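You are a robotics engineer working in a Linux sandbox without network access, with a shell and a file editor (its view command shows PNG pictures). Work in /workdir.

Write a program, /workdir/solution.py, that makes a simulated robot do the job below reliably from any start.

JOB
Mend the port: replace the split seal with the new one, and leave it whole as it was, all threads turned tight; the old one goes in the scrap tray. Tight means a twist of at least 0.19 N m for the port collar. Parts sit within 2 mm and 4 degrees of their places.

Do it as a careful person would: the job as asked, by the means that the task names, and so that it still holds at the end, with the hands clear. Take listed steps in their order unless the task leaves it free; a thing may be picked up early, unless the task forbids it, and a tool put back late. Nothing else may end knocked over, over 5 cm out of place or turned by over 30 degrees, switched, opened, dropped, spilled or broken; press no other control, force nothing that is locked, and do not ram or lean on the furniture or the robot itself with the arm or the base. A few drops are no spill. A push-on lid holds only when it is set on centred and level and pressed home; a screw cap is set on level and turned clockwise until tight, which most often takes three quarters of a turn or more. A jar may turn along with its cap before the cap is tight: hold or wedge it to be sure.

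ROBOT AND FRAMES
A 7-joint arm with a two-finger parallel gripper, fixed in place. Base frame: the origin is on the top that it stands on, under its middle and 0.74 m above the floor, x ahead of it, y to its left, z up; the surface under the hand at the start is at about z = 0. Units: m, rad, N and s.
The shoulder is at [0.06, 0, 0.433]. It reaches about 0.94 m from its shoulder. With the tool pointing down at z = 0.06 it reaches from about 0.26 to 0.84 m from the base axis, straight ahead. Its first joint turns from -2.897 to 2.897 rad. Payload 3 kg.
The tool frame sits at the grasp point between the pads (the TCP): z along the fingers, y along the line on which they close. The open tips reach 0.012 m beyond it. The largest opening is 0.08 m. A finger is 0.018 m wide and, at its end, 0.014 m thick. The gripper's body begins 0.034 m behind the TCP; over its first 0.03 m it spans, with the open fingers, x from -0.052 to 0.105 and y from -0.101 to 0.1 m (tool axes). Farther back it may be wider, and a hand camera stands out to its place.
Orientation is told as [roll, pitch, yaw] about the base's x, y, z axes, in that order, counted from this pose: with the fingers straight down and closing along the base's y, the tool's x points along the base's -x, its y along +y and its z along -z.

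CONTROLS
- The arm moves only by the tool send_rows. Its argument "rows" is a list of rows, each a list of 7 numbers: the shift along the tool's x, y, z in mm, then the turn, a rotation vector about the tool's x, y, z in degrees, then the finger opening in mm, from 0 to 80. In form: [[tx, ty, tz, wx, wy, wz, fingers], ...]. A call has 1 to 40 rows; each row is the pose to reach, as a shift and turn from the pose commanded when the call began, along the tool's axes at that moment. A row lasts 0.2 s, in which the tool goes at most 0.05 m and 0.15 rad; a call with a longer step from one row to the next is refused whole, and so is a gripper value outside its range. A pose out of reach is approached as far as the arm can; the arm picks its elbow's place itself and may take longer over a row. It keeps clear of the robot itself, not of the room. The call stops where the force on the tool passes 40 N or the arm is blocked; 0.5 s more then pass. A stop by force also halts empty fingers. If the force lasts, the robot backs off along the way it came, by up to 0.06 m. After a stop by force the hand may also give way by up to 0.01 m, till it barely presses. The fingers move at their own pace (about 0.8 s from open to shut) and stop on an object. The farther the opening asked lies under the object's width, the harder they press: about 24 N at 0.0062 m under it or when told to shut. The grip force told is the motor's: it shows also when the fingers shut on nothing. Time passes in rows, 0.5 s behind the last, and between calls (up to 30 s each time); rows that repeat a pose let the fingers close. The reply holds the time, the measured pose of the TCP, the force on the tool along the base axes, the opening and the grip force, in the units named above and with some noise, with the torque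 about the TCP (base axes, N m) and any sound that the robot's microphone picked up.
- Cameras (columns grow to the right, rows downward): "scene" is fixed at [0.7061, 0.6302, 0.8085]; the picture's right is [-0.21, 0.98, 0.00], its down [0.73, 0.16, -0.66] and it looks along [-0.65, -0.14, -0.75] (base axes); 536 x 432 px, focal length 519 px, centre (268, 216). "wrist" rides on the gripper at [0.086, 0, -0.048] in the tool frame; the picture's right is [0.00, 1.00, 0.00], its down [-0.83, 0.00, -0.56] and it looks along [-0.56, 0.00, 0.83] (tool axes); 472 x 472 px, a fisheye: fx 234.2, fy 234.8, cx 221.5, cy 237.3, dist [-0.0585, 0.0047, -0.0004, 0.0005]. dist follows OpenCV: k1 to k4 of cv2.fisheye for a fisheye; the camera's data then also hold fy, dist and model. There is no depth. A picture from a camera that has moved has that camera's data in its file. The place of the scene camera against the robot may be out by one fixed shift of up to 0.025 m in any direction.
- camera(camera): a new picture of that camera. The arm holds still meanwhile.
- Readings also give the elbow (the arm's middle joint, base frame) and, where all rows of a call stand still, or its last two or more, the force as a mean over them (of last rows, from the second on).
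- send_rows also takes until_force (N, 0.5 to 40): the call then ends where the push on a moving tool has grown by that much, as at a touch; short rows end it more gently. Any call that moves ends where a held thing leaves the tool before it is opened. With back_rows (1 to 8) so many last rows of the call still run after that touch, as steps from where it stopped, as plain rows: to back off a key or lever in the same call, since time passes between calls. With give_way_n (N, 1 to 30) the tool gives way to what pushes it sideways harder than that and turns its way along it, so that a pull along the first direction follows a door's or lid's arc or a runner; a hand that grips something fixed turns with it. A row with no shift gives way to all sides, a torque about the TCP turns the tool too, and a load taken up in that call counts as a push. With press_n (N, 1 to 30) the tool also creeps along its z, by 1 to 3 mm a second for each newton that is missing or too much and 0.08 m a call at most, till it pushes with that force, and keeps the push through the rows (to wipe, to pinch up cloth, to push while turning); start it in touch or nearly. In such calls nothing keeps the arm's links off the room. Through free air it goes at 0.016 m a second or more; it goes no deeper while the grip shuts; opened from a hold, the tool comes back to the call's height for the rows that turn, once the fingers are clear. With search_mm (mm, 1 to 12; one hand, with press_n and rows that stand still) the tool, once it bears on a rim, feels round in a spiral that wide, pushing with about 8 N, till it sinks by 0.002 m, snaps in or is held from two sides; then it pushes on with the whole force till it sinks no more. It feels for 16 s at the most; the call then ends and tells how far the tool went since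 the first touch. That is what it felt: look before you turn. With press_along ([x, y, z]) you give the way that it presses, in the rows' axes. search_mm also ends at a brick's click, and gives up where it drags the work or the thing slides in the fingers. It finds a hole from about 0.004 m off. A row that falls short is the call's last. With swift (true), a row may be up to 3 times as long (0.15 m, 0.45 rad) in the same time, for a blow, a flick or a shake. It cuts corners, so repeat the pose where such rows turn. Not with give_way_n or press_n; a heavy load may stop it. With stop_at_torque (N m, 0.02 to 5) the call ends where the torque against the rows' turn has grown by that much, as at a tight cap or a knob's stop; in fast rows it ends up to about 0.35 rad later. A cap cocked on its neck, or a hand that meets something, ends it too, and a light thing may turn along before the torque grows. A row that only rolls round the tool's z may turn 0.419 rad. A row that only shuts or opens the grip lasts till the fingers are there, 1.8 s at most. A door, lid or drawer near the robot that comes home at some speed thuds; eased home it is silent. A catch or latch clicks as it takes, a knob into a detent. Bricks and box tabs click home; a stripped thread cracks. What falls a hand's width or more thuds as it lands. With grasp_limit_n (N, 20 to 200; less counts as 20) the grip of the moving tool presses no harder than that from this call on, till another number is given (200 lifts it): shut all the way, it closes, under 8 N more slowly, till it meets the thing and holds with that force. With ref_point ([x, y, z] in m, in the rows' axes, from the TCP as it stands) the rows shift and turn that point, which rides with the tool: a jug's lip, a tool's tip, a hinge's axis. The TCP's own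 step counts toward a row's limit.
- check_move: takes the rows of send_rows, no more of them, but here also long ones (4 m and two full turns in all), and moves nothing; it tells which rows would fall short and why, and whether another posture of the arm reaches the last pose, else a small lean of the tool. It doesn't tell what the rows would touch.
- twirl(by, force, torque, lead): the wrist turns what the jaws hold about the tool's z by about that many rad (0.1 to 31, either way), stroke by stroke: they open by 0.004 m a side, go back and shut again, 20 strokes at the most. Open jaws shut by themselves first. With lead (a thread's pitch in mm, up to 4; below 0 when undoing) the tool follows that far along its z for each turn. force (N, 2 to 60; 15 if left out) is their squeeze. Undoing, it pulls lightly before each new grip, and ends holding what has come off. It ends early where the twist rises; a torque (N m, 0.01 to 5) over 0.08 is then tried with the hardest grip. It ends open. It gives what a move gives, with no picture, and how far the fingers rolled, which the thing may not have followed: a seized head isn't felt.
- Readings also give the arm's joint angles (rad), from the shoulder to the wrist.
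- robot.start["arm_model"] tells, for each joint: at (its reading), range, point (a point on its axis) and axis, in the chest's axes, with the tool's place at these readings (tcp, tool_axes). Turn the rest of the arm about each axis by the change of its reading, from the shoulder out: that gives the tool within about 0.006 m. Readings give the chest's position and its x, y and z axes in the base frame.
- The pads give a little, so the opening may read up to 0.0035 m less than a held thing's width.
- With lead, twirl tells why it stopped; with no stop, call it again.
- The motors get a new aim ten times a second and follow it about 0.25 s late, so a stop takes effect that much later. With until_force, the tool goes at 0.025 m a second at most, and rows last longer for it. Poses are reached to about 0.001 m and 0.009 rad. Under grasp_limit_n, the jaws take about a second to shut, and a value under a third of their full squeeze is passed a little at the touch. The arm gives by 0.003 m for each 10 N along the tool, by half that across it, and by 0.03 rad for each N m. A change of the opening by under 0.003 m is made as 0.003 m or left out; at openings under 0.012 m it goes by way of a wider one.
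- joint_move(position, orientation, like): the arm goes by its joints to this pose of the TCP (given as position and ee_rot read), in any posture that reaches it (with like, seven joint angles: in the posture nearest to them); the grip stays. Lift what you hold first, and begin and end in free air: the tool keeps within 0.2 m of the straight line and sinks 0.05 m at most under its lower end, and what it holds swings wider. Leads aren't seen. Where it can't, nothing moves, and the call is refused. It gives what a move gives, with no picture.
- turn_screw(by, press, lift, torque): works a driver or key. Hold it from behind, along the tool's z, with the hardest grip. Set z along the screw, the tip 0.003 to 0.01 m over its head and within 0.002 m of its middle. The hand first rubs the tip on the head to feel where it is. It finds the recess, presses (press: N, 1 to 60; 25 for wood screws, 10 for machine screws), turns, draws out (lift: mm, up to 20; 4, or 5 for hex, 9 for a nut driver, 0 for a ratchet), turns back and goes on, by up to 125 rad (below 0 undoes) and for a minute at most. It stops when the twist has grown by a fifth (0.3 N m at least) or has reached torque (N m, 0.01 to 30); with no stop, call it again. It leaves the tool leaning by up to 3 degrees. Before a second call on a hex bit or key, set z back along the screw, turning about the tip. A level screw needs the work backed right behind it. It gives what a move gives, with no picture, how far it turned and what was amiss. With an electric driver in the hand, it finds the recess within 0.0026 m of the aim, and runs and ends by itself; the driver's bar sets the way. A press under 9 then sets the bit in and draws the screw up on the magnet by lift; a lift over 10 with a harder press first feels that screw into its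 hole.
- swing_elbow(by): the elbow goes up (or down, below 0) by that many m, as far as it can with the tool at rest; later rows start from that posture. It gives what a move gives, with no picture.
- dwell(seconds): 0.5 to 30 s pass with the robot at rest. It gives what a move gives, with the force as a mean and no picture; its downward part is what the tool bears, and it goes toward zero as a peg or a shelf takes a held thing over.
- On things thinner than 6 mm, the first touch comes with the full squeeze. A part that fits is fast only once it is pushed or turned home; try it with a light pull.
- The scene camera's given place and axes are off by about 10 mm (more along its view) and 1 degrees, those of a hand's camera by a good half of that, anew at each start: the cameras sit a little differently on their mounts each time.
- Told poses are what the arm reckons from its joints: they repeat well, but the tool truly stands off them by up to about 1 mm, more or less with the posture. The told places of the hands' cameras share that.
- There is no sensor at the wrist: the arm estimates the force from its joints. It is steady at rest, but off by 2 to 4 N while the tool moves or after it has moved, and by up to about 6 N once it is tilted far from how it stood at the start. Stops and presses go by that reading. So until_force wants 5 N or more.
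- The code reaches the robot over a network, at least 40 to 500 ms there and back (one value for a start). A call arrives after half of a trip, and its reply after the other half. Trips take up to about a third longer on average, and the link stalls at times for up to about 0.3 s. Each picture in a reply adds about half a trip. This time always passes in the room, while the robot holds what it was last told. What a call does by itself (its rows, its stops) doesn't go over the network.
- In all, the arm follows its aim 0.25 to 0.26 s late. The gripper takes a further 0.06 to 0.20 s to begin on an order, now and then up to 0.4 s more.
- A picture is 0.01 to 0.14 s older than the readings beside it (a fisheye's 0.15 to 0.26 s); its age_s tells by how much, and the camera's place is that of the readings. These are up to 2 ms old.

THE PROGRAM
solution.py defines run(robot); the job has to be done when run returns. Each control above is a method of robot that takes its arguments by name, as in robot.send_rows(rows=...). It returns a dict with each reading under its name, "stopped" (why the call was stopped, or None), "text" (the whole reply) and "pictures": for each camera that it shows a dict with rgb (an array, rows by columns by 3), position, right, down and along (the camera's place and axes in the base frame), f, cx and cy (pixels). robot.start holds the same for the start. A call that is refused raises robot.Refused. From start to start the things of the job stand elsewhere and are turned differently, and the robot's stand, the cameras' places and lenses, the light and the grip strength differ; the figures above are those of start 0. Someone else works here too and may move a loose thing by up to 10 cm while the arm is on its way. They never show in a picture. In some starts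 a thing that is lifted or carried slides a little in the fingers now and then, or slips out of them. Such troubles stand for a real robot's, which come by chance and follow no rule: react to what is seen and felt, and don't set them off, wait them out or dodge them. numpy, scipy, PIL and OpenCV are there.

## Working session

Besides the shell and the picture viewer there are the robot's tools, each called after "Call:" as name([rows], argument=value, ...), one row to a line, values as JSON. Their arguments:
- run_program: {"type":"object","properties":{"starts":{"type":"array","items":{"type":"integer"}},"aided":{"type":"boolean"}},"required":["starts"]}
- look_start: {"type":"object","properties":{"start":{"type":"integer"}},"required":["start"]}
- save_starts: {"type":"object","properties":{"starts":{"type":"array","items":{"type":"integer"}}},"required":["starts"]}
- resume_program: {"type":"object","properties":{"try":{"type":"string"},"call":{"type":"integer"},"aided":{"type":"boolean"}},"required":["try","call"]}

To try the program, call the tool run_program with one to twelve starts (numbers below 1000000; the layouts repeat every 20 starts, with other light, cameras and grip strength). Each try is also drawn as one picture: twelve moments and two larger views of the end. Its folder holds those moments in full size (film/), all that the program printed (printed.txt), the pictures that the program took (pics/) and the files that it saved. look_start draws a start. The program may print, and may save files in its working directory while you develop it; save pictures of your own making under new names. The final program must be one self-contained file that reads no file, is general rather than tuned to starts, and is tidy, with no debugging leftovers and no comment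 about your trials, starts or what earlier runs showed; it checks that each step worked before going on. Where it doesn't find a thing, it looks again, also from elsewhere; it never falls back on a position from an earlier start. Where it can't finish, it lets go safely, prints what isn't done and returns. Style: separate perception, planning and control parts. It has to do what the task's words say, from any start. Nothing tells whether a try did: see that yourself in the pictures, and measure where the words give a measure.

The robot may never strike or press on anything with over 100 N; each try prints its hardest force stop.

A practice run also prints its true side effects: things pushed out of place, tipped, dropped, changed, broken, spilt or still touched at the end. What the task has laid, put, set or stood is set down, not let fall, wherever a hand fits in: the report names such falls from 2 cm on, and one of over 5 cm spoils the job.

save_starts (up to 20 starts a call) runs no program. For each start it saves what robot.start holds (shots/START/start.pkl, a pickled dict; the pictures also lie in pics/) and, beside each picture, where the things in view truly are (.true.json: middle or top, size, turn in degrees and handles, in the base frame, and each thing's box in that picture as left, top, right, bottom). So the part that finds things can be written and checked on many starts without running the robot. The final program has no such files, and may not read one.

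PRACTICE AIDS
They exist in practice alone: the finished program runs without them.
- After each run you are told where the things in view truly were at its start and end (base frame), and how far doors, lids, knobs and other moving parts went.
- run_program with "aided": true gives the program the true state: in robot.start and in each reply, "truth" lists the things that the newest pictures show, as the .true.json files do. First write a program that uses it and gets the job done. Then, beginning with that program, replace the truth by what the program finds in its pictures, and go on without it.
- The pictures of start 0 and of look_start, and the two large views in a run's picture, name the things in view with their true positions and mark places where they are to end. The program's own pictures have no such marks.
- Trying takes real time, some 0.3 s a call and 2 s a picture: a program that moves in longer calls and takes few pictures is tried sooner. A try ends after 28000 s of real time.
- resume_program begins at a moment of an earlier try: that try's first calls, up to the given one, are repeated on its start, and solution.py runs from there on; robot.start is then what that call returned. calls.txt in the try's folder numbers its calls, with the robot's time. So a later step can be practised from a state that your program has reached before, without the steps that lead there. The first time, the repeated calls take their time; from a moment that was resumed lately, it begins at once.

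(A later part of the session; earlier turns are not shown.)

```bash
cd /workdir && cat src/c_planning.py && cat dev/post.py && cat dev/fk.py
```

```text
# =============================================================================
# Planning
# =============================================================================

NEAREST = 0.235             # level distance of the flange from the shoulder
FARTHEST = 0.785            # its distance with the arm all but stretched
FLANGE = 0.207              # the wrist joints lie this far behind the TCP
WRIST_OFFSET = 0.088        # and this far from the flange toward the shoulder
UPPER_ARM, FOREARM = 0.327, 0.393
FOREARM_CRANK = 0.21        # the forearm's axis points this far under the line from elbow to wrist
FOLDED = 0.225              # least distance from the shoulder to the wrist joints
BENT_BACK = -0.56           # the fingers bend no farther outward from the forearm's axis
WRIST_MIDDLE = 0.785        # yaw, counted from the arm's bearing, in the middle of the wrist's range
WRIST_PLAY = 2.55           # how far the hand may turn from there
YAWS = np.linspace(0, 2 * np.pi, 24, endpoint=False)
LEVEL = np.radians(7)       # a part that seems tilted by less lies level
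LEANS = np.radians(np.arange(0, 57, 7))
HAND_ROOM = 0.135           # things nearer than this to a part can be in the hand's way
HIGHEST = 0.33              # of the TCP: there may be shelves over the bench
UNDER_SHELVES = 0.5         # how high the wrist may come over the leaflet
AMONG_THINGS = 0.125        # under this height of the TCP the hand sinks slowly
PLUMB_REACH, PLUMB_HEIGHT = 0.487, 0.31     # of the TCP, with the upper arm standing straight up
PLUMB_ELBOW, PLUMB_WRIST = 2.414, 0.728     # and the angles of those two joints then

Solid = namedtuple("Solid", "centre axes half round")   # a box, or a cylinder along its z
Grip = namedtuple("Grip", "offset opening width")       # the TCP's distance from the part's axis; gap before and after
Grasp = namedtuple("Grasp", "pose grip")
Hold = namedtuple("Hold", "part spot opening")          # the spot is in the tool frame


def block(middle, yaw, half, bottom, top):
    return Solid(at_height(middle, (bottom + top) / 2), turn(yaw * UP), np.array([*half, (top - bottom) / 2]), False)


def cylinder(spot, radius, height):
    return Solid(spot.centre, turn(swing(UP, spot.axis)), np.array([radius, height / 2]), True)


def distance(solid, points):
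    local = abs((points - solid.centre) @ solid.axes)
    if solid.round:
        local = np.stack([norm(local[..., :2]), local[..., 2]], -1)
    excess = local - solid.half
    return norm(np.maximum(excess, 0)) + np.minimum(excess.max(-1), 0)


def clearance(solids, points):
    return np.min([distance(solid, points) for solid in solids], 0)


class Bench:
    """What is known of the things on the bench."""

    def __init__(self):
        self.port = None        # the port's axis, at z = 0
        self.yaw = 0.0          # of the long sides of housing and board
        self.leaflet = None     # from the port to its lower edge
        self.tray = None
        self.spots = {}         # where each part that is not in the hand was last
        self.snags = []         # poses of the hand that did not work out

    def seat(self, part):
        return Spot(at_height(self.port, part.seat), UP)

    def floors(self):
        """The solids whose tops things can lie on."""
        solids = [block(SHOULDER, 0.0, (1.2, 1.2), -0.1, 0.0)]
        if self.port is not None:
            solids += [block(self.port, self.yaw, BOARD_HALF, -0.1, BOARD_TOP),
                       block(self.port, self.yaw, HOUSING_HALF, 0.0, HOUSING_TOP)]
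        if self.tray is not None:
            solids.append(block(self.tray.centre, self.tray.yaw, (TRAY_HALF, TRAY_HALF), 0.0, TRAY_FLOOR))
        return solids

    def obstacles(self, without=None):
        solids = [block((-0.02, 0.037), 0.0, (0.18, 0.185), 0.0, 0.102),     # the robot's stand
                  cylinder(Spot(at_height(SHOULDER, 0.25), UP), 0.11, 0.5)]
        solids += [cylinder(spot, part.radius, part.height) for part, spot in self.spots.items() if part != without]
        if self.port is not None:
            solids += [block(self.port, self.yaw, NEST_HALF, 0.0, NEST_TOP),
                       block(self.port, self.yaw, HOUSING_HALF, 0.0, HOUSING_TOP),
                       cylinder(self.seat(NECK), NECK.radius, NECK.height)]
        if self.tray is not None:
            solids += [block(self.tray.centre + (TRAY_HALF - 0.002) * heading(side), side, (0.003, TRAY_HALF),
                             0.0, TRAY_RIM) for side in self.tray.yaw + np.arange(4) * np.pi / 2]
        if self.leaflet is not None:
            yaw = np.arctan2(self.leaflet[1], self.leaflet[0])
            axes = turn(yaw * UP) @ turn((0.0, LEAFLET_LEAN, 0.0))
            half = np.array([0.03, 0.3, 0.15])
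            foot = self.port + self.leaflet
            solids += [Solid(foot + axes @ (half * (1, 0, 1)), axes, half, False),
                       block(foot + 0.38 * heading(yaw), yaw, (0.3, 0.6), 0.0, 1.0),      # the wall behind it
                       block(foot + 0.3 * heading(yaw), yaw, (0.3, 0.6), UNDER_SHELVES, 1.0)]
        return solids

    def floor(self, points):
        """The height of what lies under each point."""
        heights = np.zeros(points.shape[:-1])
        for solid in self.floors():
            under = (abs((points - solid.centre) @ solid.axes)[..., :2] < solid.half[:2]).all(-1)
            heights = np.where(under, np.maximum(heights, solid.centre[2] + solid.half[2]), heights)
        return heights

    def resting(self, part, points):
        """The middle of the part lying level at each point."""
        heights = self.floor(points) + part.foot + part.height / 2
        heights = np.where(apart(points, self.port) < 0.02, part.seat, heights)
        return np.concatenate([points[..., :2], heights[..., None]], -1)

    def on_port(self, part, spot):
        """Whether the part is on its seat, or only needs pressing or screwing down."""
        return apart(spot.centre, self.port) < 0.003 and abs(spot.centre[2] - part.seat) < 0.007 \
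            and tilt(spot.axis) < 1.5 * LEVEL

    def can_rest(self, part, spot):
        """Whether the part would be borne in this spot, and not be inside anything; on the port, parts nest."""
        points, others = part_points(part, spot), self.obstacles(part)
        over_floor = clearance(self.floors(), points).min()
        return (over_floor > -0.007 and min(over_floor, clearance(others, points).min()) < 0.012
                and (apart(spot.centre, self.port) < 0.02 or clearance(others, spot.centre) > 0))

    def in_tray(self, spot):
        offset = (spot.centre - self.tray.centre) @ turn(self.tray.yaw * UP)
        return spot.centre[2] < TRAY_RIM and abs(offset[:2]).max() < TRAY_HALF - 0.015

    def lies_flat(self, part, spot):
        return tilt(spot.axis) < LEVEL and abs(spot.centre[2] - self.resting(part, spot.centre)[2]) < 0.003

    def lies_aside(self, part, spot):
        return self.lies_flat(part, spot) and not self.in_tray(spot) \
            and self.floor(spot.centre) < HOUSING_TOP


def bearing(position):
    return np.arctan2(position[1] - SHOULDER[1], position[0] - SHOULDER[0])


def unwound(yaw, position):
    """The value of a yaw that lies within the wrist's range at this position."""
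    middle = bearing(position) + WRIST_MIDDLE
    return middle + wrap(yaw - middle)


def between(start, goal, shares):
    """Poses on the way from start to goal: round the shoulder, and turning the way that the wrist allows."""
    def coordinates(pose):
        yaw, lean = yaw_and_lean(pose)
        return np.array([apart(pose.position, SHOULDER), bearing(pose.position), pose.position[2],
                         unwound(yaw, pose.position), *lean])
    first, last = coordinates(start), coordinates(goal)
    return [Pose(at_height(SHOULDER + radius * heading(angle), z), turn(lean) @ turn(yaw * UP) @ HAND_DOWN)
            for radius, angle, z, yaw, *lean in first + np.outer(shares, last - first)]


def turning(start, goal):
    """The angle that the hand turns through between two poses."""
    (yaw0, lean0), (yaw1, lean1) = yaw_and_lean(start), yaw_and_lean(goal)
    return np.hypot(unwound(yaw1, goal.position) - unwound(yaw0, start.position), norm(lean1 - lean0))


def difference(a, b):
    """How far the hand's edge lies apart in two poses."""
    return np.hypot(norm(a.position - b.position), 0.1 * turning(a, b))


def crowding(pose):
    """How much nearer to the shoulder a pose is than the arm folds with its elbow up."""
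    flange = backed(pose, FLANGE).position
    nearest = WRIST_OFFSET + np.sqrt(max(FOLDED ** 2 - (flange[2] - SHOULDER[2]) ** 2, 0.0))
    return max(nearest, NEAREST) - apart(flange, SHOULDER)


def outward(position):
    return heading(bearing(position))


def sideways(position):
    return np.cross(UP, outward(position))


def uncrowded(pose):
    return shifted(pose, max(crowding(pose), 0.0) * outward(pose.position))


def wrist_bend(pose):
    """The angle from the forearm's axis inward to the fingers, with the elbow up."""
    flange = backed(pose, FLANGE).position
    out, up = apart(flange, SHOULDER) - WRIST_OFFSET, flange[2] - SHOULDER[2]
    span = np.hypot(out, up)
    at_wrist = np.arccos(min((FOREARM ** 2 + span ** 2 - UPPER_ARM ** 2) / (2 * FOREARM * span), 1.0))
    return np.arctan2(up, out) - at_wrist - FOREARM_CRANK + np.arccos(pose.axes[:, 2] @ outward(flange))


def reachable(pose):
    yaw, lean = yaw_and_lean(pose)
    flange = backed(pose, FLANGE).position
    return (crowding(pose) < 0 and norm(flange - SHOULDER) < FARTHEST
            and norm(lean) < LEANS[-1] + 0.01 and wrist_bend(pose) > BENT_BACK + 0.3 * norm(lean)
            and abs(wrap(yaw - bearing(flange) - WRIST_MIDDLE)) < WRIST_PLAY)


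def steps(start, goal, pace, spin=0.14):
    """The way between two poses in even steps, bent outward where it comes too near the shoulder."""
    leaning = norm(yaw_and_lean(goal)[1] - yaw_and_lean(start)[1])
    sinking = min(start.position[2], AMONG_THINGS) - goal.position[2]
    count = max(norm(goal.position - start.position) / pace, turning(start, goal) / spin,
                leaning / 0.07, sinking / 0.008, 1)
    while True:
        way = [uncrowded(pose) for pose in between(start, goal, np.linspace(0, 1, int(np.ceil(count)) + 1))]
        longest = norm(np.diff([pose.position for pose in way], axis=0)).max()
        if longest < 1.05 * pace:
            return way[1:]
        count = np.ceil(count) * longest / pace


def carried(pose, spot):
    """A spot given in the tool frame, in the base frame."""
    return Spot(pose.position + pose.axes @ spot.centre, pose.axes @ spot.axis)


def radials(axis):
    """Directions all round an axis, beginning with a level one."""
    level = heading(np.arctan2(axis[1], axis[0]) + np.pi / 2)
    return np.outer(np.cos(YAWS), level) + np.outer(np.sin(YAWS), np.cross(axis, level))


def part_points(part, spot):
    rim_points = spot.centre + part.radius * radials(spot.axis)
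    return np.vstack([rim_points + spot.axis * (part.height / 2 + part.foot) * end for end in (-1, 1)])


def in_sight(solids, eye, part, spot):
    """The share of the part's upper half that can be seen past the solids."""
    targets = part_points(part, spot)[::2]
    targets = targets[np.argsort(-targets[:, 2])[:len(targets) // 2]]
    lines = targets + np.linspace(0.06, 0.7, 12)[:, None, None] * (eye - targets)
    return (clearance(solids, lines).min(0) > 0).mean()


def choose(bench, now, options, opening, without=None, way=None):
    """The best of (pose, cost) options for the hand, or None if none is free.

    Room round the hand counts for a pose; turning from `now`, a tightly
    folded arm, a sideways lean and earlier snags count against it.
    With `way`, the hand also has to be free that far back along its fingers.
    """
    obstacles, floors = bench.obstacles(without), bench.floors()
    pieces = hand_pieces(opening)
    fingers, body = np.vstack(pieces[:4]), np.vstack(pieces[4:] + [HAND_BACK])
    if way is not None:
        fingers = np.vstack([fingers - share * way * UP for share in (0.0, 0.33, 0.66, 1.0)])
    best, best_cost = None, np.inf
    for pose, cost in sorted(options, key=lambda option: option[1]):
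        if cost >= best_cost:
            break
        cost += 0.1 * turning(now, pose)
        if cost >= best_cost or not reachable(pose):
            continue
        cost += max(0.0, 1 + crowding(pose) / 0.03) + abs(pose.axes[:, 2] @ sideways(pose.position))
        cost += sum(2.0 for snag in bench.snags if apart(snag.position, pose.position) < 0.02
                    and abs(snag.position[2] - pose.position[2]) < 0.04 and turning(snag, pose) < 0.6)
        tips = pose.position + fingers @ pose.axes.T
        finger_room = clearance(obstacles, tips).min()
        body_room = clearance(obstacles + floors, pose.position + body @ pose.axes.T).min()
        if finger_room > 0.0005 and body_room > 0.003 and clearance(floors, tips).min() > 0:
            cost += max(0.0, 1 - finger_room / 0.006) + max(0.0, 1 - body_room / 0.02)
            if cost < best_cost:
                best, best_cost = pose, cost
    return best


def overhead_pose(bench, now, target, height, opening):
    """A pose with the wrist camera straight over the target, as low from `height` on as is free."""
    for z in np.arange(height, HIGHEST, 0.03):
        poses = [upright(at_height(target, z) + CAMERA[0] * heading(yaw), yaw) for yaw in YAWS]
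        pose = choose(bench, now, [(pose, 2 * apart(pose.position, now.position)) for pose in poses], opening)
        if pose is not None:
            return pose
    return None


def aslant_pose(bench, now, part, spot, opening):
    """A pose with the fingers over the part and the wrist camera's sight of one of its ends free."""
    obstacles = bench.obstacles(part)
    for z in part_points(part, spot)[:, 2].max() + np.arange(0.04, 0.25, 0.025):
        options = []
        for aside in (0.0, 0.025, 0.05):
            for yaw in YAWS:
                pose = upright(at_height(spot.centre + aside * outward(spot.centre), z), yaw)
                eye = pose.position + pose.axes @ CAMERA
                sight = in_sight(obstacles, eye, part, spot)
                facing = max(abs(heading(yaw) @ spot.axis), abs(spot.axis[2]))
                if sight > 0.7 and 0.07 < apart(eye, spot.centre) < 0.105:
                    options.append((pose, 3 * (1 - sight) + 2 * (1 - facing) + 20 * aside))
        pose = choose(bench, now, options, opening)
        if pose is not None:
            return pose
    return None


def grips(part):
    """The ways to hold a part, the best first: across a hard one, or by a thin wall."""
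    across = [Grip(0.0, 2 * part.radius + room, 2 * part.radius) for room in (0.015, 0.007)]
    by_wall = [Grip(part.radius - 0.0033, opening, 0.004) for opening in (0.016, 0.013)]
    return by_wall if part.soft else across + by_wall if part == RING else across


def approaches(axis, closing):
    """Directions for fingers that close along a line: down the part's axis, or leaning about that line."""
    steepest = unit(-UP + closing * closing[2])
    return [-axis] + list(turn(np.outer(np.r_[LEANS, -LEANS[1:]], closing)) @ steepest)


def plan_grasp(bench, now, part, spot):
    """A free grasp, as square to the part's top as can be."""
    floors = bench.floors()
    for grip in grips(part):
        tips = np.vstack(hand_pieces(grip.opening)[:4])
        options = []
        for closing in radials(spot.axis):
            for approach in approaches(spot.axis, closing):
                axes = np.column_stack([np.cross(closing, approach), closing, approach])
                camera_side, _, against = spot.axis @ axes
                skew = np.arccos(np.clip(-against, -1, 1))
                past_middle = (part.depth - part.height / 2) * abs(against) + 0.008 * np.sin(skew)
                pose = Pose(spot.centre + grip.offset * closing + (past_middle - TIP) * approach, axes)
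                lack = 0.001 - clearance(floors, pose.position + tips @ axes.T).min()
                short = max(0.0, lack) / max(-approach[2], 0.1)
                # The hand can lean farther with its camera up, to set the part upright again.
                left_over = max(0.0, skew - LEANS[-2 if camera_side > 0 else 4])
                cost = 1.5 * skew + 2 * left_over + 100 * short + 3 * (tilt(spot.axis) < LEVEL / 2 < skew)
                if short < 0.003 + 0.005 * np.sin(skew):
                    options.append((backed(pose, short), cost))
        pose = choose(bench, now, options, grip.opening, part, way=0.03)
        if pose is not None:
            return Grasp(pose, grip)
    return None


def blocking_neighbour(bench, now, part):
    """Another loose part that can be taken, and without which this one could be; or None."""
    for other, spot in bench.spots.items():
        if other != part and bench.lies_aside(other, spot) and apart(spot.centre, bench.spots[part].centre) < HAND_ROOM:
            cleared = copy(bench)
            cleared.spots = {each: place for each, place in bench.spots.items() if each != other}
            if plan_grasp(cleared, now, part, bench.spots[part]) and plan_grasp(bench, now, other, spot):
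                return other
    return None


def plan_nudge(bench, now, part):
    """The first and last pose of a push with shut fingers that brings a part more into the open, or None."""
    spot, others = bench.spots[part], bench.obstacles(part)
    points = part_points(part, spot)
    leanings = [(spin @ turn((0.0, lean, 0.0)) @ HAND_DOWN, lean)
                for lean in LEANS[::2] for spin in turn(np.outer(YAWS, UP))]

    def openness(way):
        track = spot.centre + np.outer((0.015, 0.03, 0.06), way)
        return clearance(others, np.vstack([track, at_height(track[-1], NEST_TOP)])).sum()
    for way in sorted(heading(YAWS), key=openness, reverse=True)[:16]:
        behind = (spot.centre - points) @ way
        tip = spot.centre - (behind.max() + 0.017) * way
        tip[2] = max(points[behind > behind.max() - 0.003, 2].mean() - 0.003, bench.floor(tip) + 0.002)
        options = [(backed(Pose(tip + 0.009 * np.sin(lean) * UP, axes), TIP), lean) for axes, lean in leanings]
        first = choose(bench, now, options, 0.0, way=0.03) if tip[2] < points[:, 2].max() - 0.004 else None
        last = first and choose(bench, first, [(shifted(first, 0.035 * way), 0.0)], 0.0, part)
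        if last:
            return first, last
    return None


def hold_of(part, spot, pose, grip):
    """Where a part comes to lie in the hand when the fingers shut on it."""
    centre, axis = (spot.centre - pose.position) @ pose.axes, spot.axis @ pose.axes
    return Hold(part, Spot(centre * (1, 0, 1) - (0, grip.offset, 0), unit(axis * (1, 0, 1))), grip.opening)


def is_square(hold):
    """Whether a part is held straight and in the best way, as it has to be to go on the port."""
    return tilt(-hold.spot.axis) < LEVEL / 2 and hold.spot.centre[1] == -grips(hold.part)[0].offset


def laying_poses(hold, point, cost=0.0):
    """(pose, cost) options that bring the held part down on a point of a floor, as upright as can be."""
    righting = swing(HAND_DOWN @ hold.spot.axis, UP)
    options = []
    for lean in {norm(righting)} if norm(righting) < LEVEL else set(np.minimum(LEANS, norm(righting))):
        axes = turn(lean * unit(righting)) @ HAND_DOWN
        spot = carried(Pose(np.zeros(3), axes), hold.spot)
        bottom = at_height(spot.centre, part_points(hold.part, spot)[:, 2].min())
        options += [(Pose(point - spin @ bottom, spin @ axes), cost + 4 * tilt(spot.axis))
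                    for spin in turn(np.outer(YAWS, UP))]
    return options


def plan_set_aside(bench, now, hold, view, shun=None):
    """A pose that sets the held part on bare board.

    The place is near the port, clear of all else, and away from the leaflet and the point to `shun`.
    """
    part = hold.part
    places = grid(at_height(bench.port, BOARD_TOP), 0.25, 0.0125).reshape(-1, 3)
    inside = np.array(BOARD_HALF) - part.radius - abs((places - bench.port) @ turn(bench.yaw * UP))[:, :2]
    room = clearance(bench.obstacles(), places + 0.005 * UP) - part.radius
    cost = (apart(places, bench.port) + 2 * np.maximum(0.04 - room, 0)
            + 2 * np.maximum(0.03 - inside.min(1), 0) + 0.05 * ~bare_board(view, places, part.radius + 0.005))
    if bench.leaflet is not None:
        cost += np.maximum((places - bench.port) @ unit(bench.leaflet), 0)
    if shun is not None:
        cost += apart(places, shun) < HAND_ROOM
    usable = (inside.min(1) > 0.008) & (room > 0.015)
    best = np.flatnonzero(usable)[np.argsort(cost[usable])][:40]
    options = [option for index in best for option in laying_poses(hold, places[index], 20 * cost[index])]
    return choose(bench, now, options, hold.opening, way=0.03)


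def plan_scrap(bench, now, hold):
    """A pose that lays the held part in the tray, in its middle if that can be reached."""
    middle = at_height(bench.tray.centre, TRAY_FLOOR)
    options = laying_poses(hold, middle)
    for offset in 0.012 * heading(YAWS[::3]):
        options += laying_poses(hold, middle + offset, 0.5)
    return choose(bench, now, options, hold.opening, way=0.03)


def free_height(solids, pose, points):
    """The least height from the pose's own on at which points of the tool stay clear of the solids, or clearest."""
    height, tried = pose.position[2], []
    while True:
        place = uncrowded(at_level(pose, height)).position
        lack = max(0.010 - clearance(solids, place + points @ pose.axes.T).min(), 0.0)
        tried.append((np.ceil(lack / 0.002), height))
        height += max(lack, 0.003)
        if not lack or height > HIGHEST:
            return min(tried)[1]


def plan_route(bench, start, goal, opening, hold):
    """The legs of a way, each a list of poses: up, upright, across, into the goal's lean, and down.

    A load is carried low, yet stays clear even if it slides down to the tips.
    """
    load = [part_points(hold.part, hold.spot) + slide * UP for slide in (0.0, hold.part.depth)] if hold else []
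    points = np.vstack(hand_pieces(opening) + [HAND_BACK] + load)
    solids = bench.obstacles() + bench.floors()
    lowest = np.clip(0.0 if hold else 0.14, *sorted((start.position[2], goal.position[2])))
    pace = 0.015 if hold else 0.03

    def free_leg(first, last):
        track = [first] + steps(first, last, pace)
        needs = np.array([free_height(solids, pose, points) for pose in track])
        gone = np.cumsum([0.0] + [apart(a.position, b.position) for a, b in zip(track, track[1:])])
        heights = (needs - abs(gone[:, None] - gone)).max(1)        # no steeper than one in one
        return [at_level(pose, height) for pose, height in zip(track, heights)]
    across = (at_level(righted(start), lowest), at_level(righted(goal), lowest))
    moves = [(start, righted(start))] * leans(start) + [across] + [(righted(goal), goal)] * leans(goal)
    legs, now = [], start
    for leg in [free_leg(*move) for move in moves] + [[goal]]:
        legs += [steps(now, leg[0], pace), leg]
        now = leg[-1]
    return legs


def search_stations(bench, middle):
    """(place, height) for views over ever more of the bench, beginning round `middle`."""
    along, across = heading(bench.yaw), heading(bench.yaw + np.pi / 2)
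    places = [bench.port + x * along + y * across
              for x in (-0.3, -0.18, -0.06, 0.06, 0.18, 0.3) for y in (-0.22, -0.08, 0.08)]
    if bench.leaflet is not None and bench.leaflet @ across < 0:
        places = [2 * bench.port - place for place in places]
    places.sort(key=lambda place: apart(place, middle))
    return [(middle, 0.2), (bench.port, 0.3)] + [(place, 0.17) for place in places]




def run(robot):
    np.set_printoptions(precision=2,suppress=True,linewidth=200)
    M=robot.start['arm_model']; CH=np.array(robot.start['chest position'])
    def fk(q):
        Rm=np.eye(3); t=np.zeros(3)
        for a,p,ax,qi in zip(M['at'],M['point'],M['axis'],q):
            p=np.array(p); r=turn(np.array(ax)*(qi-a)); t=t+Rm@(p-r@p); Rm=Rm@r
        return Rm@np.array(M['tcp'])+t+CH, Rm@np.array(M['tool_axes']).T
    arm=Arm(robot); arm.travel(at_level(arm.aim,0.33),0.03)
    def go(q):
        p,A=fk(q)
        try:
            arm.reading=robot.joint_move(position=p.tolist(),orientation=Rotation.from_matrix(A@HAND_DOWN).as_euler('xyz').tolist(),like=list(map(float,q)))
            return '%.2f'%abs(np.array(arm.reading['joint angles'])-q).max()
        except robot.Refused as e: return 'no'
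    q=np.array(arm.reading['joint angles']); b=bearing(arm.aim.position); print(q)
    via=np.array([b-q[2],0,q[2],2.35,0,0.79,-0.785]); std=np.array([b,0,0,2.35,0,0.79,-0.785])
    print([go(q+s*(via-q)) for s in np.linspace(0,1,11)[1:]],np.array(arm.reading['joint angles']))
    print([go(via+s*(std-via)) for s in np.linspace(0,1,11)[1:]],np.array(arm.reading['joint angles']))
import pickle,numpy as np,sys
sys.path.insert(0,'dev'); from per import *
from scipy.optimize import least_squares
np.set_printoptions(precision=2,suppress=True,linewidth=200)
S=pickle.load(open('runs/056_start217/log.pkl','rb'))[0][1]; M=S['arm_model']
CH=np.array(S['chest position'])
def fk(q):
    Rm=np.eye(3); t=np.zeros(3); pts=[]
    for a,p,ax,qi in zip(M['at'],M['point'],M['axis'],q):
        p=np.array(p); pts.append(Rm@p+t+CH); r=turn(np.array(ax)*(qi-a)); t=t+Rm@(p-r@p); Rm=Rm@r
    return Rm@np.array(M['tcp'])+t+CH, Rm@np.array(M['tool_axes']).T, np.array(pts)
def standard(b,r,z):
    def f(x):
        p,A,_=fk([b,x[0],0,x[1],0,x[2],-0.785]); return np.r_[p-at_height(SHOULDER+r*heading(b),z),A[:,2]+UP]
    x=least_squares(f,[0,2.4,0.8]).x; return np.array([b,x[0],0,x[1],0,x[2],-0.785])
if __name__=='__main__':
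  for q in ([0.21,-0.94,1.64,1.94,0.99,1.3,1.51],[0.64,0.92,1.48,2.32,-1.11,1.09,-3.47]):
    q=np.array(q); p0=fk(q)[0]; b=bearing(p0); print(p0,b,apart(p0,SHOULDER),'elbow',fk(q)[2][3])
    for r in (apart(p0,SHOULDER),0.45,0.35):
        g=standard(b,r,0.33); P=[fk(q+(g-q)*s) for s in np.linspace(0,1,21)]; T=np.array([x[0] for x in P])
        line=p0+np.linspace(0,1,50)[:,None]*(T[-1]-p0)
        print('  r%.2f'%r,g,'dev %.2f'%norm(T[:,None]-line).min(1).max(),'z %.2f..%.2f'%(T[:,2].min(),T[:,2].max()),'r %.2f..%.2f'%(apart(T,SHOULDER).min(),apart(T,SHOULDER).max()),'tilt %.2f'%max(tilt(-x[1][:,2]) for x in P),'db %.2f'%max(abs(bearing(t)-b) for t in T))
```

```bash
cd /workdir && cat src/e_job.py
```

```text
# =============================================================================
# The job
# =============================================================================

SURVEY_HEIGHT = 0.30        # of the TCP: above the leaflet
STROKE = 3.0                # how far the collar is turned with one grip
TIGHT = 0.45                # N m read at the hand: the twist asked for plus the reading's error
COLLAR_GRIP = grips(COLLAR)[0]
TRIES = 12


class Job:
    def __init__(self, robot):
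        self.arm = Arm(robot)
        self.bench = Bench()
        self.mount, self.grey = np.zeros(6), NEUTRAL
        self.overview = None        # a view of the whole board
        self.hold = None
        self.fallen = set()         # parts that have slipped out and not been set down since
        self.height_error = 0.0     # of the arm's reckoning, felt on the port as it was
        self.to_do = ["take the port apart", "put the split seal in the scrap tray",
                      "fit the new seal, the window and the pressure ring", "screw the collar on tight"]

    # ---- the course of the job ----

    def run(self):
        self.persist(self.get_bearings)
        for part in (COLLAR, RING, WINDOW):
            self.persist(self.lay_aside, part)
        self.to_do.pop(0)
        self.persist(self.scrap)
        self.to_do.pop(0)
        self.build()
        self.to_do = ["put the split seal in the scrap tray"]
        self.persist(self.scrap)
        self.to_do = []

    def attempt(self, step, *arguments):
        """Run a step; after a setback, get the hand free again and return 0."""
        try:
            return step(*arguments)
        except Setback as setback:
            self.note(setback)
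            if not self.get_free():
                raise Unfinished("the hand cannot get free") from setback
            return 0

    def note(self, setback):
        print(f"Trying again: {setback}.")
        if isinstance(setback, Snagged):
            self.bench.snags.append(setback.pose)

    def persist(self, step, *arguments):
        """Repeat a step, which acts or else returns True, until it sees that its aim is met."""
        if not any(self.attempt(step, *arguments) for _ in range(TRIES)):
            raise Unfinished("a step failed again and again")

    def lay_aside(self, part):
        spot = self.find(part)
        if self.bench.lies_aside(part, spot):
            return True
        self.take(part, spot)
        self.set_aside()
        return False

    def scrap(self):
        spot = self.find(SPLIT_SEAL)
        if apart(spot.centre, self.bench.tray.centre) < 0.15:
            self.find_tray([self.bench.tray])
        if self.bench.in_tray(spot) and SPLIT_SEAL not in self.fallen:
            return True
        self.take(SPLIT_SEAL, spot)
        self.find_tray([self.bench.tray])
        self.lay(plan_scrap(self.bench, self.arm.aim, self.hold))
        return False

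    def build(self):
        """Fit the parts in turn, going back a layer whenever the one below turns out to be amiss."""
        layers = [NECK, NEW_SEAL, WINDOW, RING, COLLAR]
        layer = 1
        for _ in range(4 * TRIES):
            layer = max(1, layer + self.attempt(self.fit, layers[layer], layers[layer - 1]))
            if layer == len(layers):
                return
        if layers[layer] == COLLAR:
            self.to_do.pop(0)
        raise Unfinished(f"the {layers[layer].name} would not go home")

    def fit(self, part, base):
        """Returns 1 once the part is seen and felt to be home, -1 if its base is not, and else 0."""
        spot = self.find(part)
        if self.bench.on_port(part, spot) and part not in self.fallen and self.make_fast(part, spot):
            return 1
        lay_flat = self.bench.lies_aside(part, spot)
        self.take(part, spot)
        square_grip = lay_flat and is_square(self.hold)
        if square_grip and self.tops_the_port(base) and self.put_on_port(base):
            return 0
        self.set_aside()
        return -1 if square_grip else 0

    def get_free(self):
        """Set down what the hand still holds, open it and lift it off; returns whether that worked."""
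        arm = self.arm
        for _ in range(TRIES):
            try:
                if self.hold is not None:
                    self.set_aside()
                if arm.opening == 0.0:
                    arm.open(min(arm.gap + 0.012, WIDEST))
                arm.move(at_level(arm.aim, min(arm.aim.position[2] + 0.02, HIGHEST)), 0.01)
                return True
            except Setback as setback:
                self.note(setback)
        return False

    def withdraw(self):
        """End with the hand empty and clear; what cannot be set aside is set down on the spot."""
        arm = self.arm
        try:
            if not self.get_free() and self.hold is not None:
                arm.feel(at_level(arm.aim, TIP))
                self.release()
            arm.travel(at_level(arm.aim, max(arm.aim.position[2], 0.2)), 0.03)
        except (Setback, Unfinished) as reason:
            print(f"The hand could not withdraw: {reason}.")

    # ---- looking ----

    def look(self):
        return View(self.arm.picture("wrist"), self.mount, self.grey, self.arm.pose, self.arm.gap)

    def look_from(self, pose):
        if pose is None:
            raise Setback("there is no free place to look from")
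        self.go(pose)
        return self.look()

    def overhead(self, target, height):
        return overhead_pose(self.bench, self.arm.aim, target, height, self.arm.opening)

    def close_over(self, point):
        return self.overhead(point, max(point[2] + 0.06, 0.11))

    def get_bearings(self):
        """Find the housing, survey the board, calibrate the wrist camera and find the tray and the new seal."""
        arm, bench = self.arm, self.bench
        arm.travel(at_level(arm.aim, max(arm.aim.position[2], SURVEY_HEIGHT)), 0.03)
        places = self.housing_hints()
        arm.untwist()
        view, housing = self.find_housing(places)
        self.grey = board_grey(view, housing.centre)
        bench.port, bench.yaw = at_height(housing.centre, 0.0), housing.yaw
        bench.spots = {part: bench.seat(part) for part in (COLLAR, RING, WINDOW, SPLIT_SEAL)}
        self.overview, side = self.survey()
        bench.leaflet = leaflet_foot(self.overview, bench.port, side)
        self.calibrate_on_collar()
        self.overview.mount = self.mount
        bench.leaflet = leaflet_foot(self.overview, bench.port, side)
        self.height_error = self.feel_top(COLLAR)
        self.find_tray(tray_patches(self.overview, bench.port, 0.4)[:2])
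        self.find(NEW_SEAL)
        return True

    def survey(self):
        """Look from over the port to both long sides; returns the view and the direction toward the leaflet."""
        bench, looks = self.bench, []
        for yaw in bench.yaw + np.array([0.5, -0.5]) * np.pi:
            options = [(upright(at_height(bench.port, SURVEY_HEIGHT), yaw + off), 2 * abs(off))
                       for off in np.linspace(-0.8, 0.8, 9)]
            looks.append((self.look_from(choose(bench, self.arm.aim, options, self.arm.opening)), heading(yaw)))
        return max(looks, key=lambda look: leaflet_prints(look[0], bench.port, look[1]))

    def calibrate_on_collar(self):
        """Find the wrist camera's mount and the port's exact place from views all round the collar."""
        bench, views = self.bench, []
        for yaw in bearing(bench.port) + WRIST_MIDDLE + np.array([-0.5, 0.0, 0.5]) * np.pi:
            for pose in (upright(at_height(bench.port, 0.15) + CAMERA[0] * heading(yaw), yaw),
                         upright(at_height(bench.port, 0.13), yaw)):
                if choose(bench, pose, [(pose, 0.0)], self.arm.opening) is not None:
                    views.append(self.look_from(pose))
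        views.append(self.look_from(self.overhead(bench.port, 0.22)))
        mount, collar, miss = calibrate(views, bench.seat(COLLAR).centre)
        if miss > 0.6:
            raise Setback("the views of the collar do not agree")
        self.mount, bench.port = mount, at_height(collar, 0.0)
        bench.spots = {part: bench.seat(part) for part in bench.spots}

    def home_in(self, name, patches_in, half, low, stations):
        """Look from each (place, height) and move over the likeliest patch until it is seen whole from `low`."""
        for place, height in stations:
            for _ in range(3):
                pose = self.overhead(place, height)
                view = pose and self.look_from(pose)
                patches = view and patches_in(view, place, 0.1 + height)
                if not patches:
                    break
                patch = patches[0]
                if height == low and apart(view.eye, patch.centre) < 0.2 * low:
                    if norm(np.array([patch.length, patch.width]) / 2 - half) < 0.012:
                        return view, patch
                    break
                place, height = patch.centre, low
        raise Unfinished(f"the {name} is nowhere to be seen")

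    def housing_hints(self):
        """The places where either camera shows something like the housing, and then places all round."""
        hints = housing_patches(self.look(), self.arm.aim.position, 0.45)[:1]
        hints += housing_patches(View(self.arm.picture("scene")), SHOULDER, 0.9)
        all_round = [SHOULDER + 0.3 * heading(angle) for angle in (0.0, 0.7, 1.4, 0.7, -0.7, -1.4)]
        return [hint.centre for hint in hints] + all_round

    def find_housing(self, places):
        return self.home_in("housing", housing_patches, HOUSING_HALF, SURVEY_HEIGHT,
                            [(place, SURVEY_HEIGHT) for place in places])

    def check_housing(self):
        _, housing = self.find_housing([self.bench.port] * 2)
        if apart(housing.centre, self.bench.port) > 0.015:
            raise Unfinished("the housing has left its nest")

    def find_tray(self, hints):
        stations = [(hint.centre, 0.12) for hint in hints]
        stations += search_stations(self.bench, hints[0].centre if hints else self.bench.port)
        _, self.bench.tray = self.home_in("scrap tray", tray_patches, TRAY_HALF, 0.12, stations)

    def find(self, part):
        """Look for a part where it was last, then further afield; returns its spot."""
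        known = self.bench.spots.get(part)
        middle = self.bench.port if known is None else known.centre
        if known is None:
            spot = self.search(part, self.overview, middle, 0.36)
        else:
            view = self.look_from(self.close_over(middle))
            spot = self.inspect(part, known, view)
            if spot is None:
                self.check_housing()
                spot = self.search(part, view, middle, 0.13)
        for place, height in search_stations(self.bench, middle) if spot is None else ():
            pose = self.overhead(place, height)
            spot = pose and self.search(part, self.look_from(pose), place, 1.1 * height)
            if spot:
                break
        if not spot:
            raise Unfinished(f"the {part.name} is nowhere to be seen")
        self.bench.spots[part] = spot
        return spot

    def search(self, part, view, middle, reach):
        """Take a close look at whatever resembles the part in a view."""
        bench = self.bench
        places = bench.resting(part, grid(middle, reach, 0.0025).reshape(-1, 3))
        places = places[clearance(bench.obstacles(part), places) > 0]
        fits = [fit_loose([view], part, Spot(place, UP), bench.floor) for place in likely_places(view, part, places, 4)]
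        for fit in sorted(fits, key=lambda fit: -fit.edge * fit.colour):
            pose = self.close_over(fit.spot.centre) if fit.edge > 0.25 and fit.colour > 0.1 else None
            spot = pose and self.inspect(part, fit.spot, self.look_from(pose))
            if spot:
                return spot
        return None

    def inspect(self, part, guess, above):
        """The part's spot from a view from above and one from the side, or None if it is not there."""
        bench = self.bench
        fit = fit_loose([above], part, guess, bench.floor)
        pose = aslant_pose(bench, self.arm.aim, part, fit.spot, self.arm.opening) if matches(fit) else None
        if pose is None:
            return None
        views = [above, self.look_from(pose)]
        fit = fit_loose(views, part, fit.spot, bench.floor, 0.005, 0.025)
        level = refine(views, part, Spot(bench.resting(part, fit.spot.centre), UP), 0.0)
        fit = level if level.edge > fit.edge else fit
        if not matches(fit) or not bench.can_rest(part, fit.spot):
            return None
        spot = Spot(fit.spot.centre, top_axis(views[1], part, fit.spot))
        if bench.lies_flat(part, spot):
            level = refine([above], part, Spot(spot.centre, UP), 0.0)
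            return Spot(bench.resting(part, level.spot.centre), UP)
        return spot

    def tops_the_port(self, part):
        """Whether this part is the top of the port and in its place.

        If so, the port's place is renewed from it, except from the ring: lining that up has told it better.
        """
        seat = self.bench.seat(part)
        view = self.look_from(self.overhead(seat.centre, part.seat + 0.03))
        fit = fit_level(view, part, seat.centre, (0.005, 0.005, 0.002))
        if not matches(fit) or fit.colour < 0.7 or apart(fit.spot.centre, seat.centre) > 0.0035:
            return False
        if part != RING:
            self.bench.port = at_height(fit.spot.centre, 0.0)
        return True

    # ---- handling ----

    def go(self, goal):
        arm = self.arm
        with self.minding_the_load():
            for leg in plan_route(self.bench, arm.aim, goal, max(arm.opening, arm.gap), self.hold):
                arm.raise_elbow()
                arm.follow(leg)

    @contextmanager
    def minding_the_load(self):
        """If the held part slips out, note that it lies somewhere under the hand."""
        try:
            yield
        except Slipped:
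            self.let_go(falls=True)
            raise

    def let_go(self, falls=False):
        if self.hold is not None:
            hold, self.hold = self.hold, None
            spot = carried(self.arm.pose, hold.spot)
            self.bench.spots[hold.part] = Spot(self.bench.resting(hold.part, spot.centre), UP) if falls else spot
            self.fallen = self.fallen | {hold.part} if falls else self.fallen - {hold.part}
            self.arm.open(hold.opening)

    def reach_over_port(self, height, opening, yaw=None):
        """Bring the open hand over the port, with the TCP at this height."""
        poses = [upright(at_height(self.bench.port, height), each) for each in (YAWS if yaw is None else [yaw])]
        pose = choose(self.bench, self.arm.aim, [(pose, 0.0) for pose in poses], opening)
        if pose is None:
            raise Setback("there is no room over the port")
        self.arm.open(opening)
        self.go(pose)

    def feel_top(self, part, force=0.0):
        """How far the port's top part stands proud under both tips, after pressing it with `force`."""
        arm = self.arm
        top = part.seat + part.height / 2 + part.foot + TIP
        self.reach_over_port(top + 0.016, 0.026)
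        above = arm.aim
        touched = arm.feel(at_level(above, top - 0.006), 0.0075)
        if touched and force:
            arm.press(force)
        proud = arm.pose.position[2] - top
        arm.travel(above, 0.005)
        if not touched:
            raise Setback(f"the tips did not meet the {part.name}")
        return proud

    def take(self, part, spot):
        arm, bench = self.arm, self.bench
        on_port = bench.on_port(part, spot)
        if on_port and part == COLLAR:
            self.unscrew(spot)
        else:
            grasp = plan_grasp(bench, arm.aim, part, spot)
            if grasp is None:
                self.make_room(part)
                raise Setback(f"there was no room to take the {part.name}")
            arm.open(grasp.grip.opening)
            self.go(backed(grasp.pose, part.depth + 0.018))
            arm.travel(backed(grasp.pose, part.depth + 0.008), 0.006)
            if arm.feel(grasp.pose, 0.003) > (0.004 if part.soft else 0.003):
                raise Snagged(f"the fingers met something on their way to the {part.name}", grasp.pose)
            self.grip(part, grasp.grip)
            self.hold = hold_of(part, spot, arm.pose, grasp.grip)
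            if on_port and part.soft and not self.lifts_off():
                self.let_go()
                raise Setback(f"the {part.name} sticks to the housing")
        del bench.spots[part]
        with self.minding_the_load():
            arm.travel(backed(arm.aim, 0.035 if on_port and part == COLLAR else 0.015), 0.005)

    def make_room(self, part):
        """Move a neighbour away from a part that cannot be taken, or else push the part into the open."""
        arm, bench = self.arm, self.bench
        neighbour = blocking_neighbour(bench, arm.aim, part)
        if neighbour is not None:
            self.take(neighbour, self.find(neighbour))
            self.set_aside(bench.spots[part].centre)
            return
        push = plan_nudge(bench, arm.aim, part)
        if push is None:
            raise Unfinished(f"the {part.name} lies where the hand cannot get at it")
        first, last = push
        bench.snags.append(first)
        arm.open(0.0)
        self.go(backed(first, 0.03))
        if not arm.feel(first):
            arm.feel(last)
        arm.travel(backed(arm.aim, 0.03), 0.005)

    def grip(self, part, grip):
        self.arm.shut(30 if part == COLLAR else 20)
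        if abs(self.arm.gap - grip.width) > 0.005 or self.arm.gap < 0.001:
            raise Setback(f"the fingers did not get hold of the {part.name}")

    def lifts_off(self):
        """Lift the held part by less than the nest's depth; if the housing comes along, put it back."""
        before, start = self.look(), self.arm.aim
        with self.minding_the_load():
            self.arm.move(shifted(start, 0.005 * UP), 0.002)
            if not came_along(before, self.look(), "teal", at_height(self.bench.port, HOUSING_TOP), 0.06):
                return True
            self.arm.move(start, 0.002)
        return False

    def lay(self, pose):
        """Bring the held part down at a pose until it touches, let go and lift the hand off."""
        arm = self.arm
        if pose is None:
            raise Setback(f"there is no room to set the {self.hold.part.name} down")
        self.go(shifted(pose, (self.hold.part.depth + 0.012) * UP))
        with self.minding_the_load():
            if not arm.feel(shifted(pose, -0.01 * UP), 0.012):
                raise Slipped(f"the {self.hold.part.name} did not touch down")
        self.release()

    def release(self):
        """Open the fingers and draw them back; a soft part that clings to them is wiped off on its floor."""
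        arm, part = self.arm, self.hold.part
        self.let_go()
        down, middle = arm.aim, self.bench.spots[part].centre
        for _ in range(TRIES):
            before = self.look() if part.soft else None
            arm.move(backed(down, part.depth + 0.008), 0.004)
            if before is None or not came_along(before, self.look(), part.colour, middle, 0.025):
                break
            arm.feel(backed(down, -0.004), 0.006)
            arm.move(shifted(backed(arm.aim, -0.002), -0.003 * down.axes[:, 1]), 0.001)
        arm.travel(backed(arm.aim, 0.01), 0.01)

    def set_aside(self, shun=None):
        self.lay(plan_set_aside(self.bench, self.arm.aim, self.hold, self.overview, shun))

    def put_on_port(self, base):
        """Lower the held part onto the port's top part and let go; returns False, still holding it, if it catches."""
        arm, hold, part = self.arm, self.hold, self.hold.part
        underside = at_height(self.bench.port, part.seat - part.height / 2 - part.foot)
        lift = base.seat + base.height / 2 + base.foot + part.depth + 0.011 - underside[2]
        pose = choose(self.bench, arm.aim, laying_poses(hold, underside + lift * UP), hold.opening)
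        view = self.look_from(pose)
        expected = carried(arm.pose, hold.spot)
        fit = refine([view], part, expected)
        off = fit.spot.centre - expected.centre
        sight = unit(expected.centre - view.eye)
        if fit.edge < 0.25 or norm(np.cross(off, sight)) > 0.002 or abs(off @ sight) > 0.005 \
                or norm(np.cross(fit.spot.axis, expected.axis)) > 0.1:
            raise Setback(f"the {part.name} has slid in the fingers")
        with self.minding_the_load():
            allowed = 0.003 + (0.008 if part == COLLAR else 0.006 if part.soft else 0.002)
            if arm.feel(shifted(pose, -(lift + 0.003) * UP), allowed) > allowed:
                arm.travel(pose, 0.005)
                return False
        self.release()
        return True

    def make_fast(self, part, spot):
        """Press or screw the port's top part home; returns whether it then stands as high as before."""
        if part == COLLAR and not self.screw(spot):
            return False
        force = 28 if part.soft else 0 if part == COLLAR else 8
        home = self.feel_top(part, force) < self.height_error + 0.001
        if home and part == RING:
            self.line_up(spot)
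        return home

    # ---- work round the port ----

    def straddle(self, part, spot, depth, yaw):
        """Bring the open fingers down by `depth` on either side of the port's top part."""
        self.bench.port = at_height(spot.centre, 0.0)
        top = spot.centre[2] + part.height / 2
        self.reach_over_port(top + TIP + 0.012, COLLAR_GRIP.opening, yaw)
        if self.arm.feel(Pose(at_height(self.bench.port, top - depth + TIP), self.arm.aim.axes)):
            raise Setback(f"the fingers met something beside the {part.name}")

    def line_up(self, spot):
        """Centre seal, window and ring on the neck: from two sides, the fingers shut on the neck and then on them."""
        arm, bench = self.arm, self.bench
        depth = RING.seat + RING.height / 2 - NECK.seat
        quarters = np.floor((bearing(spot.centre) + WRIST_MIDDLE - bench.yaw) / (np.pi / 2))
        self.straddle(RING, spot, depth, bench.yaw + quarters * np.pi / 2)
        low = arm.aim.position[2]
        for angle in (np.pi / 2, 0.0):
            arm.travel(at_level(arm.aim, low), 0.004)
            self.grip(NECK, grips(NECK)[0])
            closing = at_height(arm.aim.axes[:, 1], 0.0)
            bench.port = bench.port + closing * (closing @ (arm.pose.position - bench.port))
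            arm.open(grips(NECK)[0].opening)
            arm.move(Pose(at_height(bench.port, low + 0.009), arm.aim.axes), 0.003)
            self.grip(RING, grips(RING)[0])
            self.turn_back(angle)
        arm.travel(at_level(arm.aim, low + depth + 0.012), 0.008)

    def turn_back(self, angle):
        """Let go of the port and turn the open hand round it."""
        self.arm.open(COLLAR_GRIP.opening)
        if self.arm.move(Pose(self.arm.aim.position, turn(angle * UP) @ self.arm.aim.axes), 0.01, 0.4):
            raise Setback("the open hand caught on something")

    def unscrew(self, spot):
        """Turn the collar off as far as its height shows it to be on; ends holding it, a little lifted."""
        arm = self.arm
        self.bench.port = at_height(spot.centre, 0.0)
        engaged = min(THREAD_LENGTH + self.height_error - self.feel_top(COLLAR), THREAD_LENGTH)
        needed = round(2.2 * np.pi * engaged / THREAD_PITCH / STROKE)
        self.straddle(COLLAR, spot, COLLAR.depth, bearing(spot.centre) + WRIST_MIDDLE - STROKE / 2)
        for stroke in range(1 if needed > 0 else 0, 17):
            angle = STROKE if stroke else 0.0
            self.grip(COLLAR, COLLAR_GRIP)
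            if arm.roll(angle, 0.3):
                raise Setback("the hand was stopped while undoing the collar")
            if stroke >= needed:
                middle = arm.pose.position + (COLLAR.depth - TIP - COLLAR.height / 2) * UP
                self.hold = hold_of(COLLAR, Spot(middle, UP), arm.pose, COLLAR_GRIP)
                if self.lifts_off():
                    return
                self.hold = None
            self.turn_back(-angle)
        raise Setback("the collar does not come off")

    def screw(self, spot):
        """Turn the collar clockwise until it resists with the twist asked for; returns whether it did."""
        arm = self.arm
        first_yaw = bearing(self.bench.port) + WRIST_MIDDLE + STROKE / 2
        self.straddle(COLLAR, spot, COLLAR.depth, first_yaw)
        tight = False
        for stroke in range(14):
            self.grip(COLLAR, COLLAR_GRIP)
            stopped = arm.roll(-STROKE, 0.2 if stroke < 5 else 0.076, stop_at_torque=0.28)
            self.turn_back(first_yaw - unwound(yaw_and_lean(arm.aim)[0], arm.aim.position))
            if stopped:
                tight = self.try_twist()
                self.turn_back(first_yaw - unwound(yaw_and_lean(arm.aim)[0], arm.aim.position))
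            if tight:
                break
        arm.travel(shifted(arm.aim, (COLLAR.depth + 0.012) * UP), 0.008)
        return tight

    def try_twist(self):
        """With a new grip, turn the collar on in small steps; returns whether it holds against them."""
        self.grip(COLLAR, COLLAR_GRIP)
        slack = self.arm.twist()
        for _ in range(30):
            self.arm.roll(-0.008, 0.01)
            if self.arm.twist() - slack > TIGHT:
                return True
        return False


def run(robot):
    job = Job(robot)
    try:
        job.run()
    except Unfinished as reason:
        print(f"Giving up: {reason}.")
    finally:
        job.withdraw()
    print("Not done: " + "; ".join(job.to_do) + "." if job.to_do else "The port is mended.")
```

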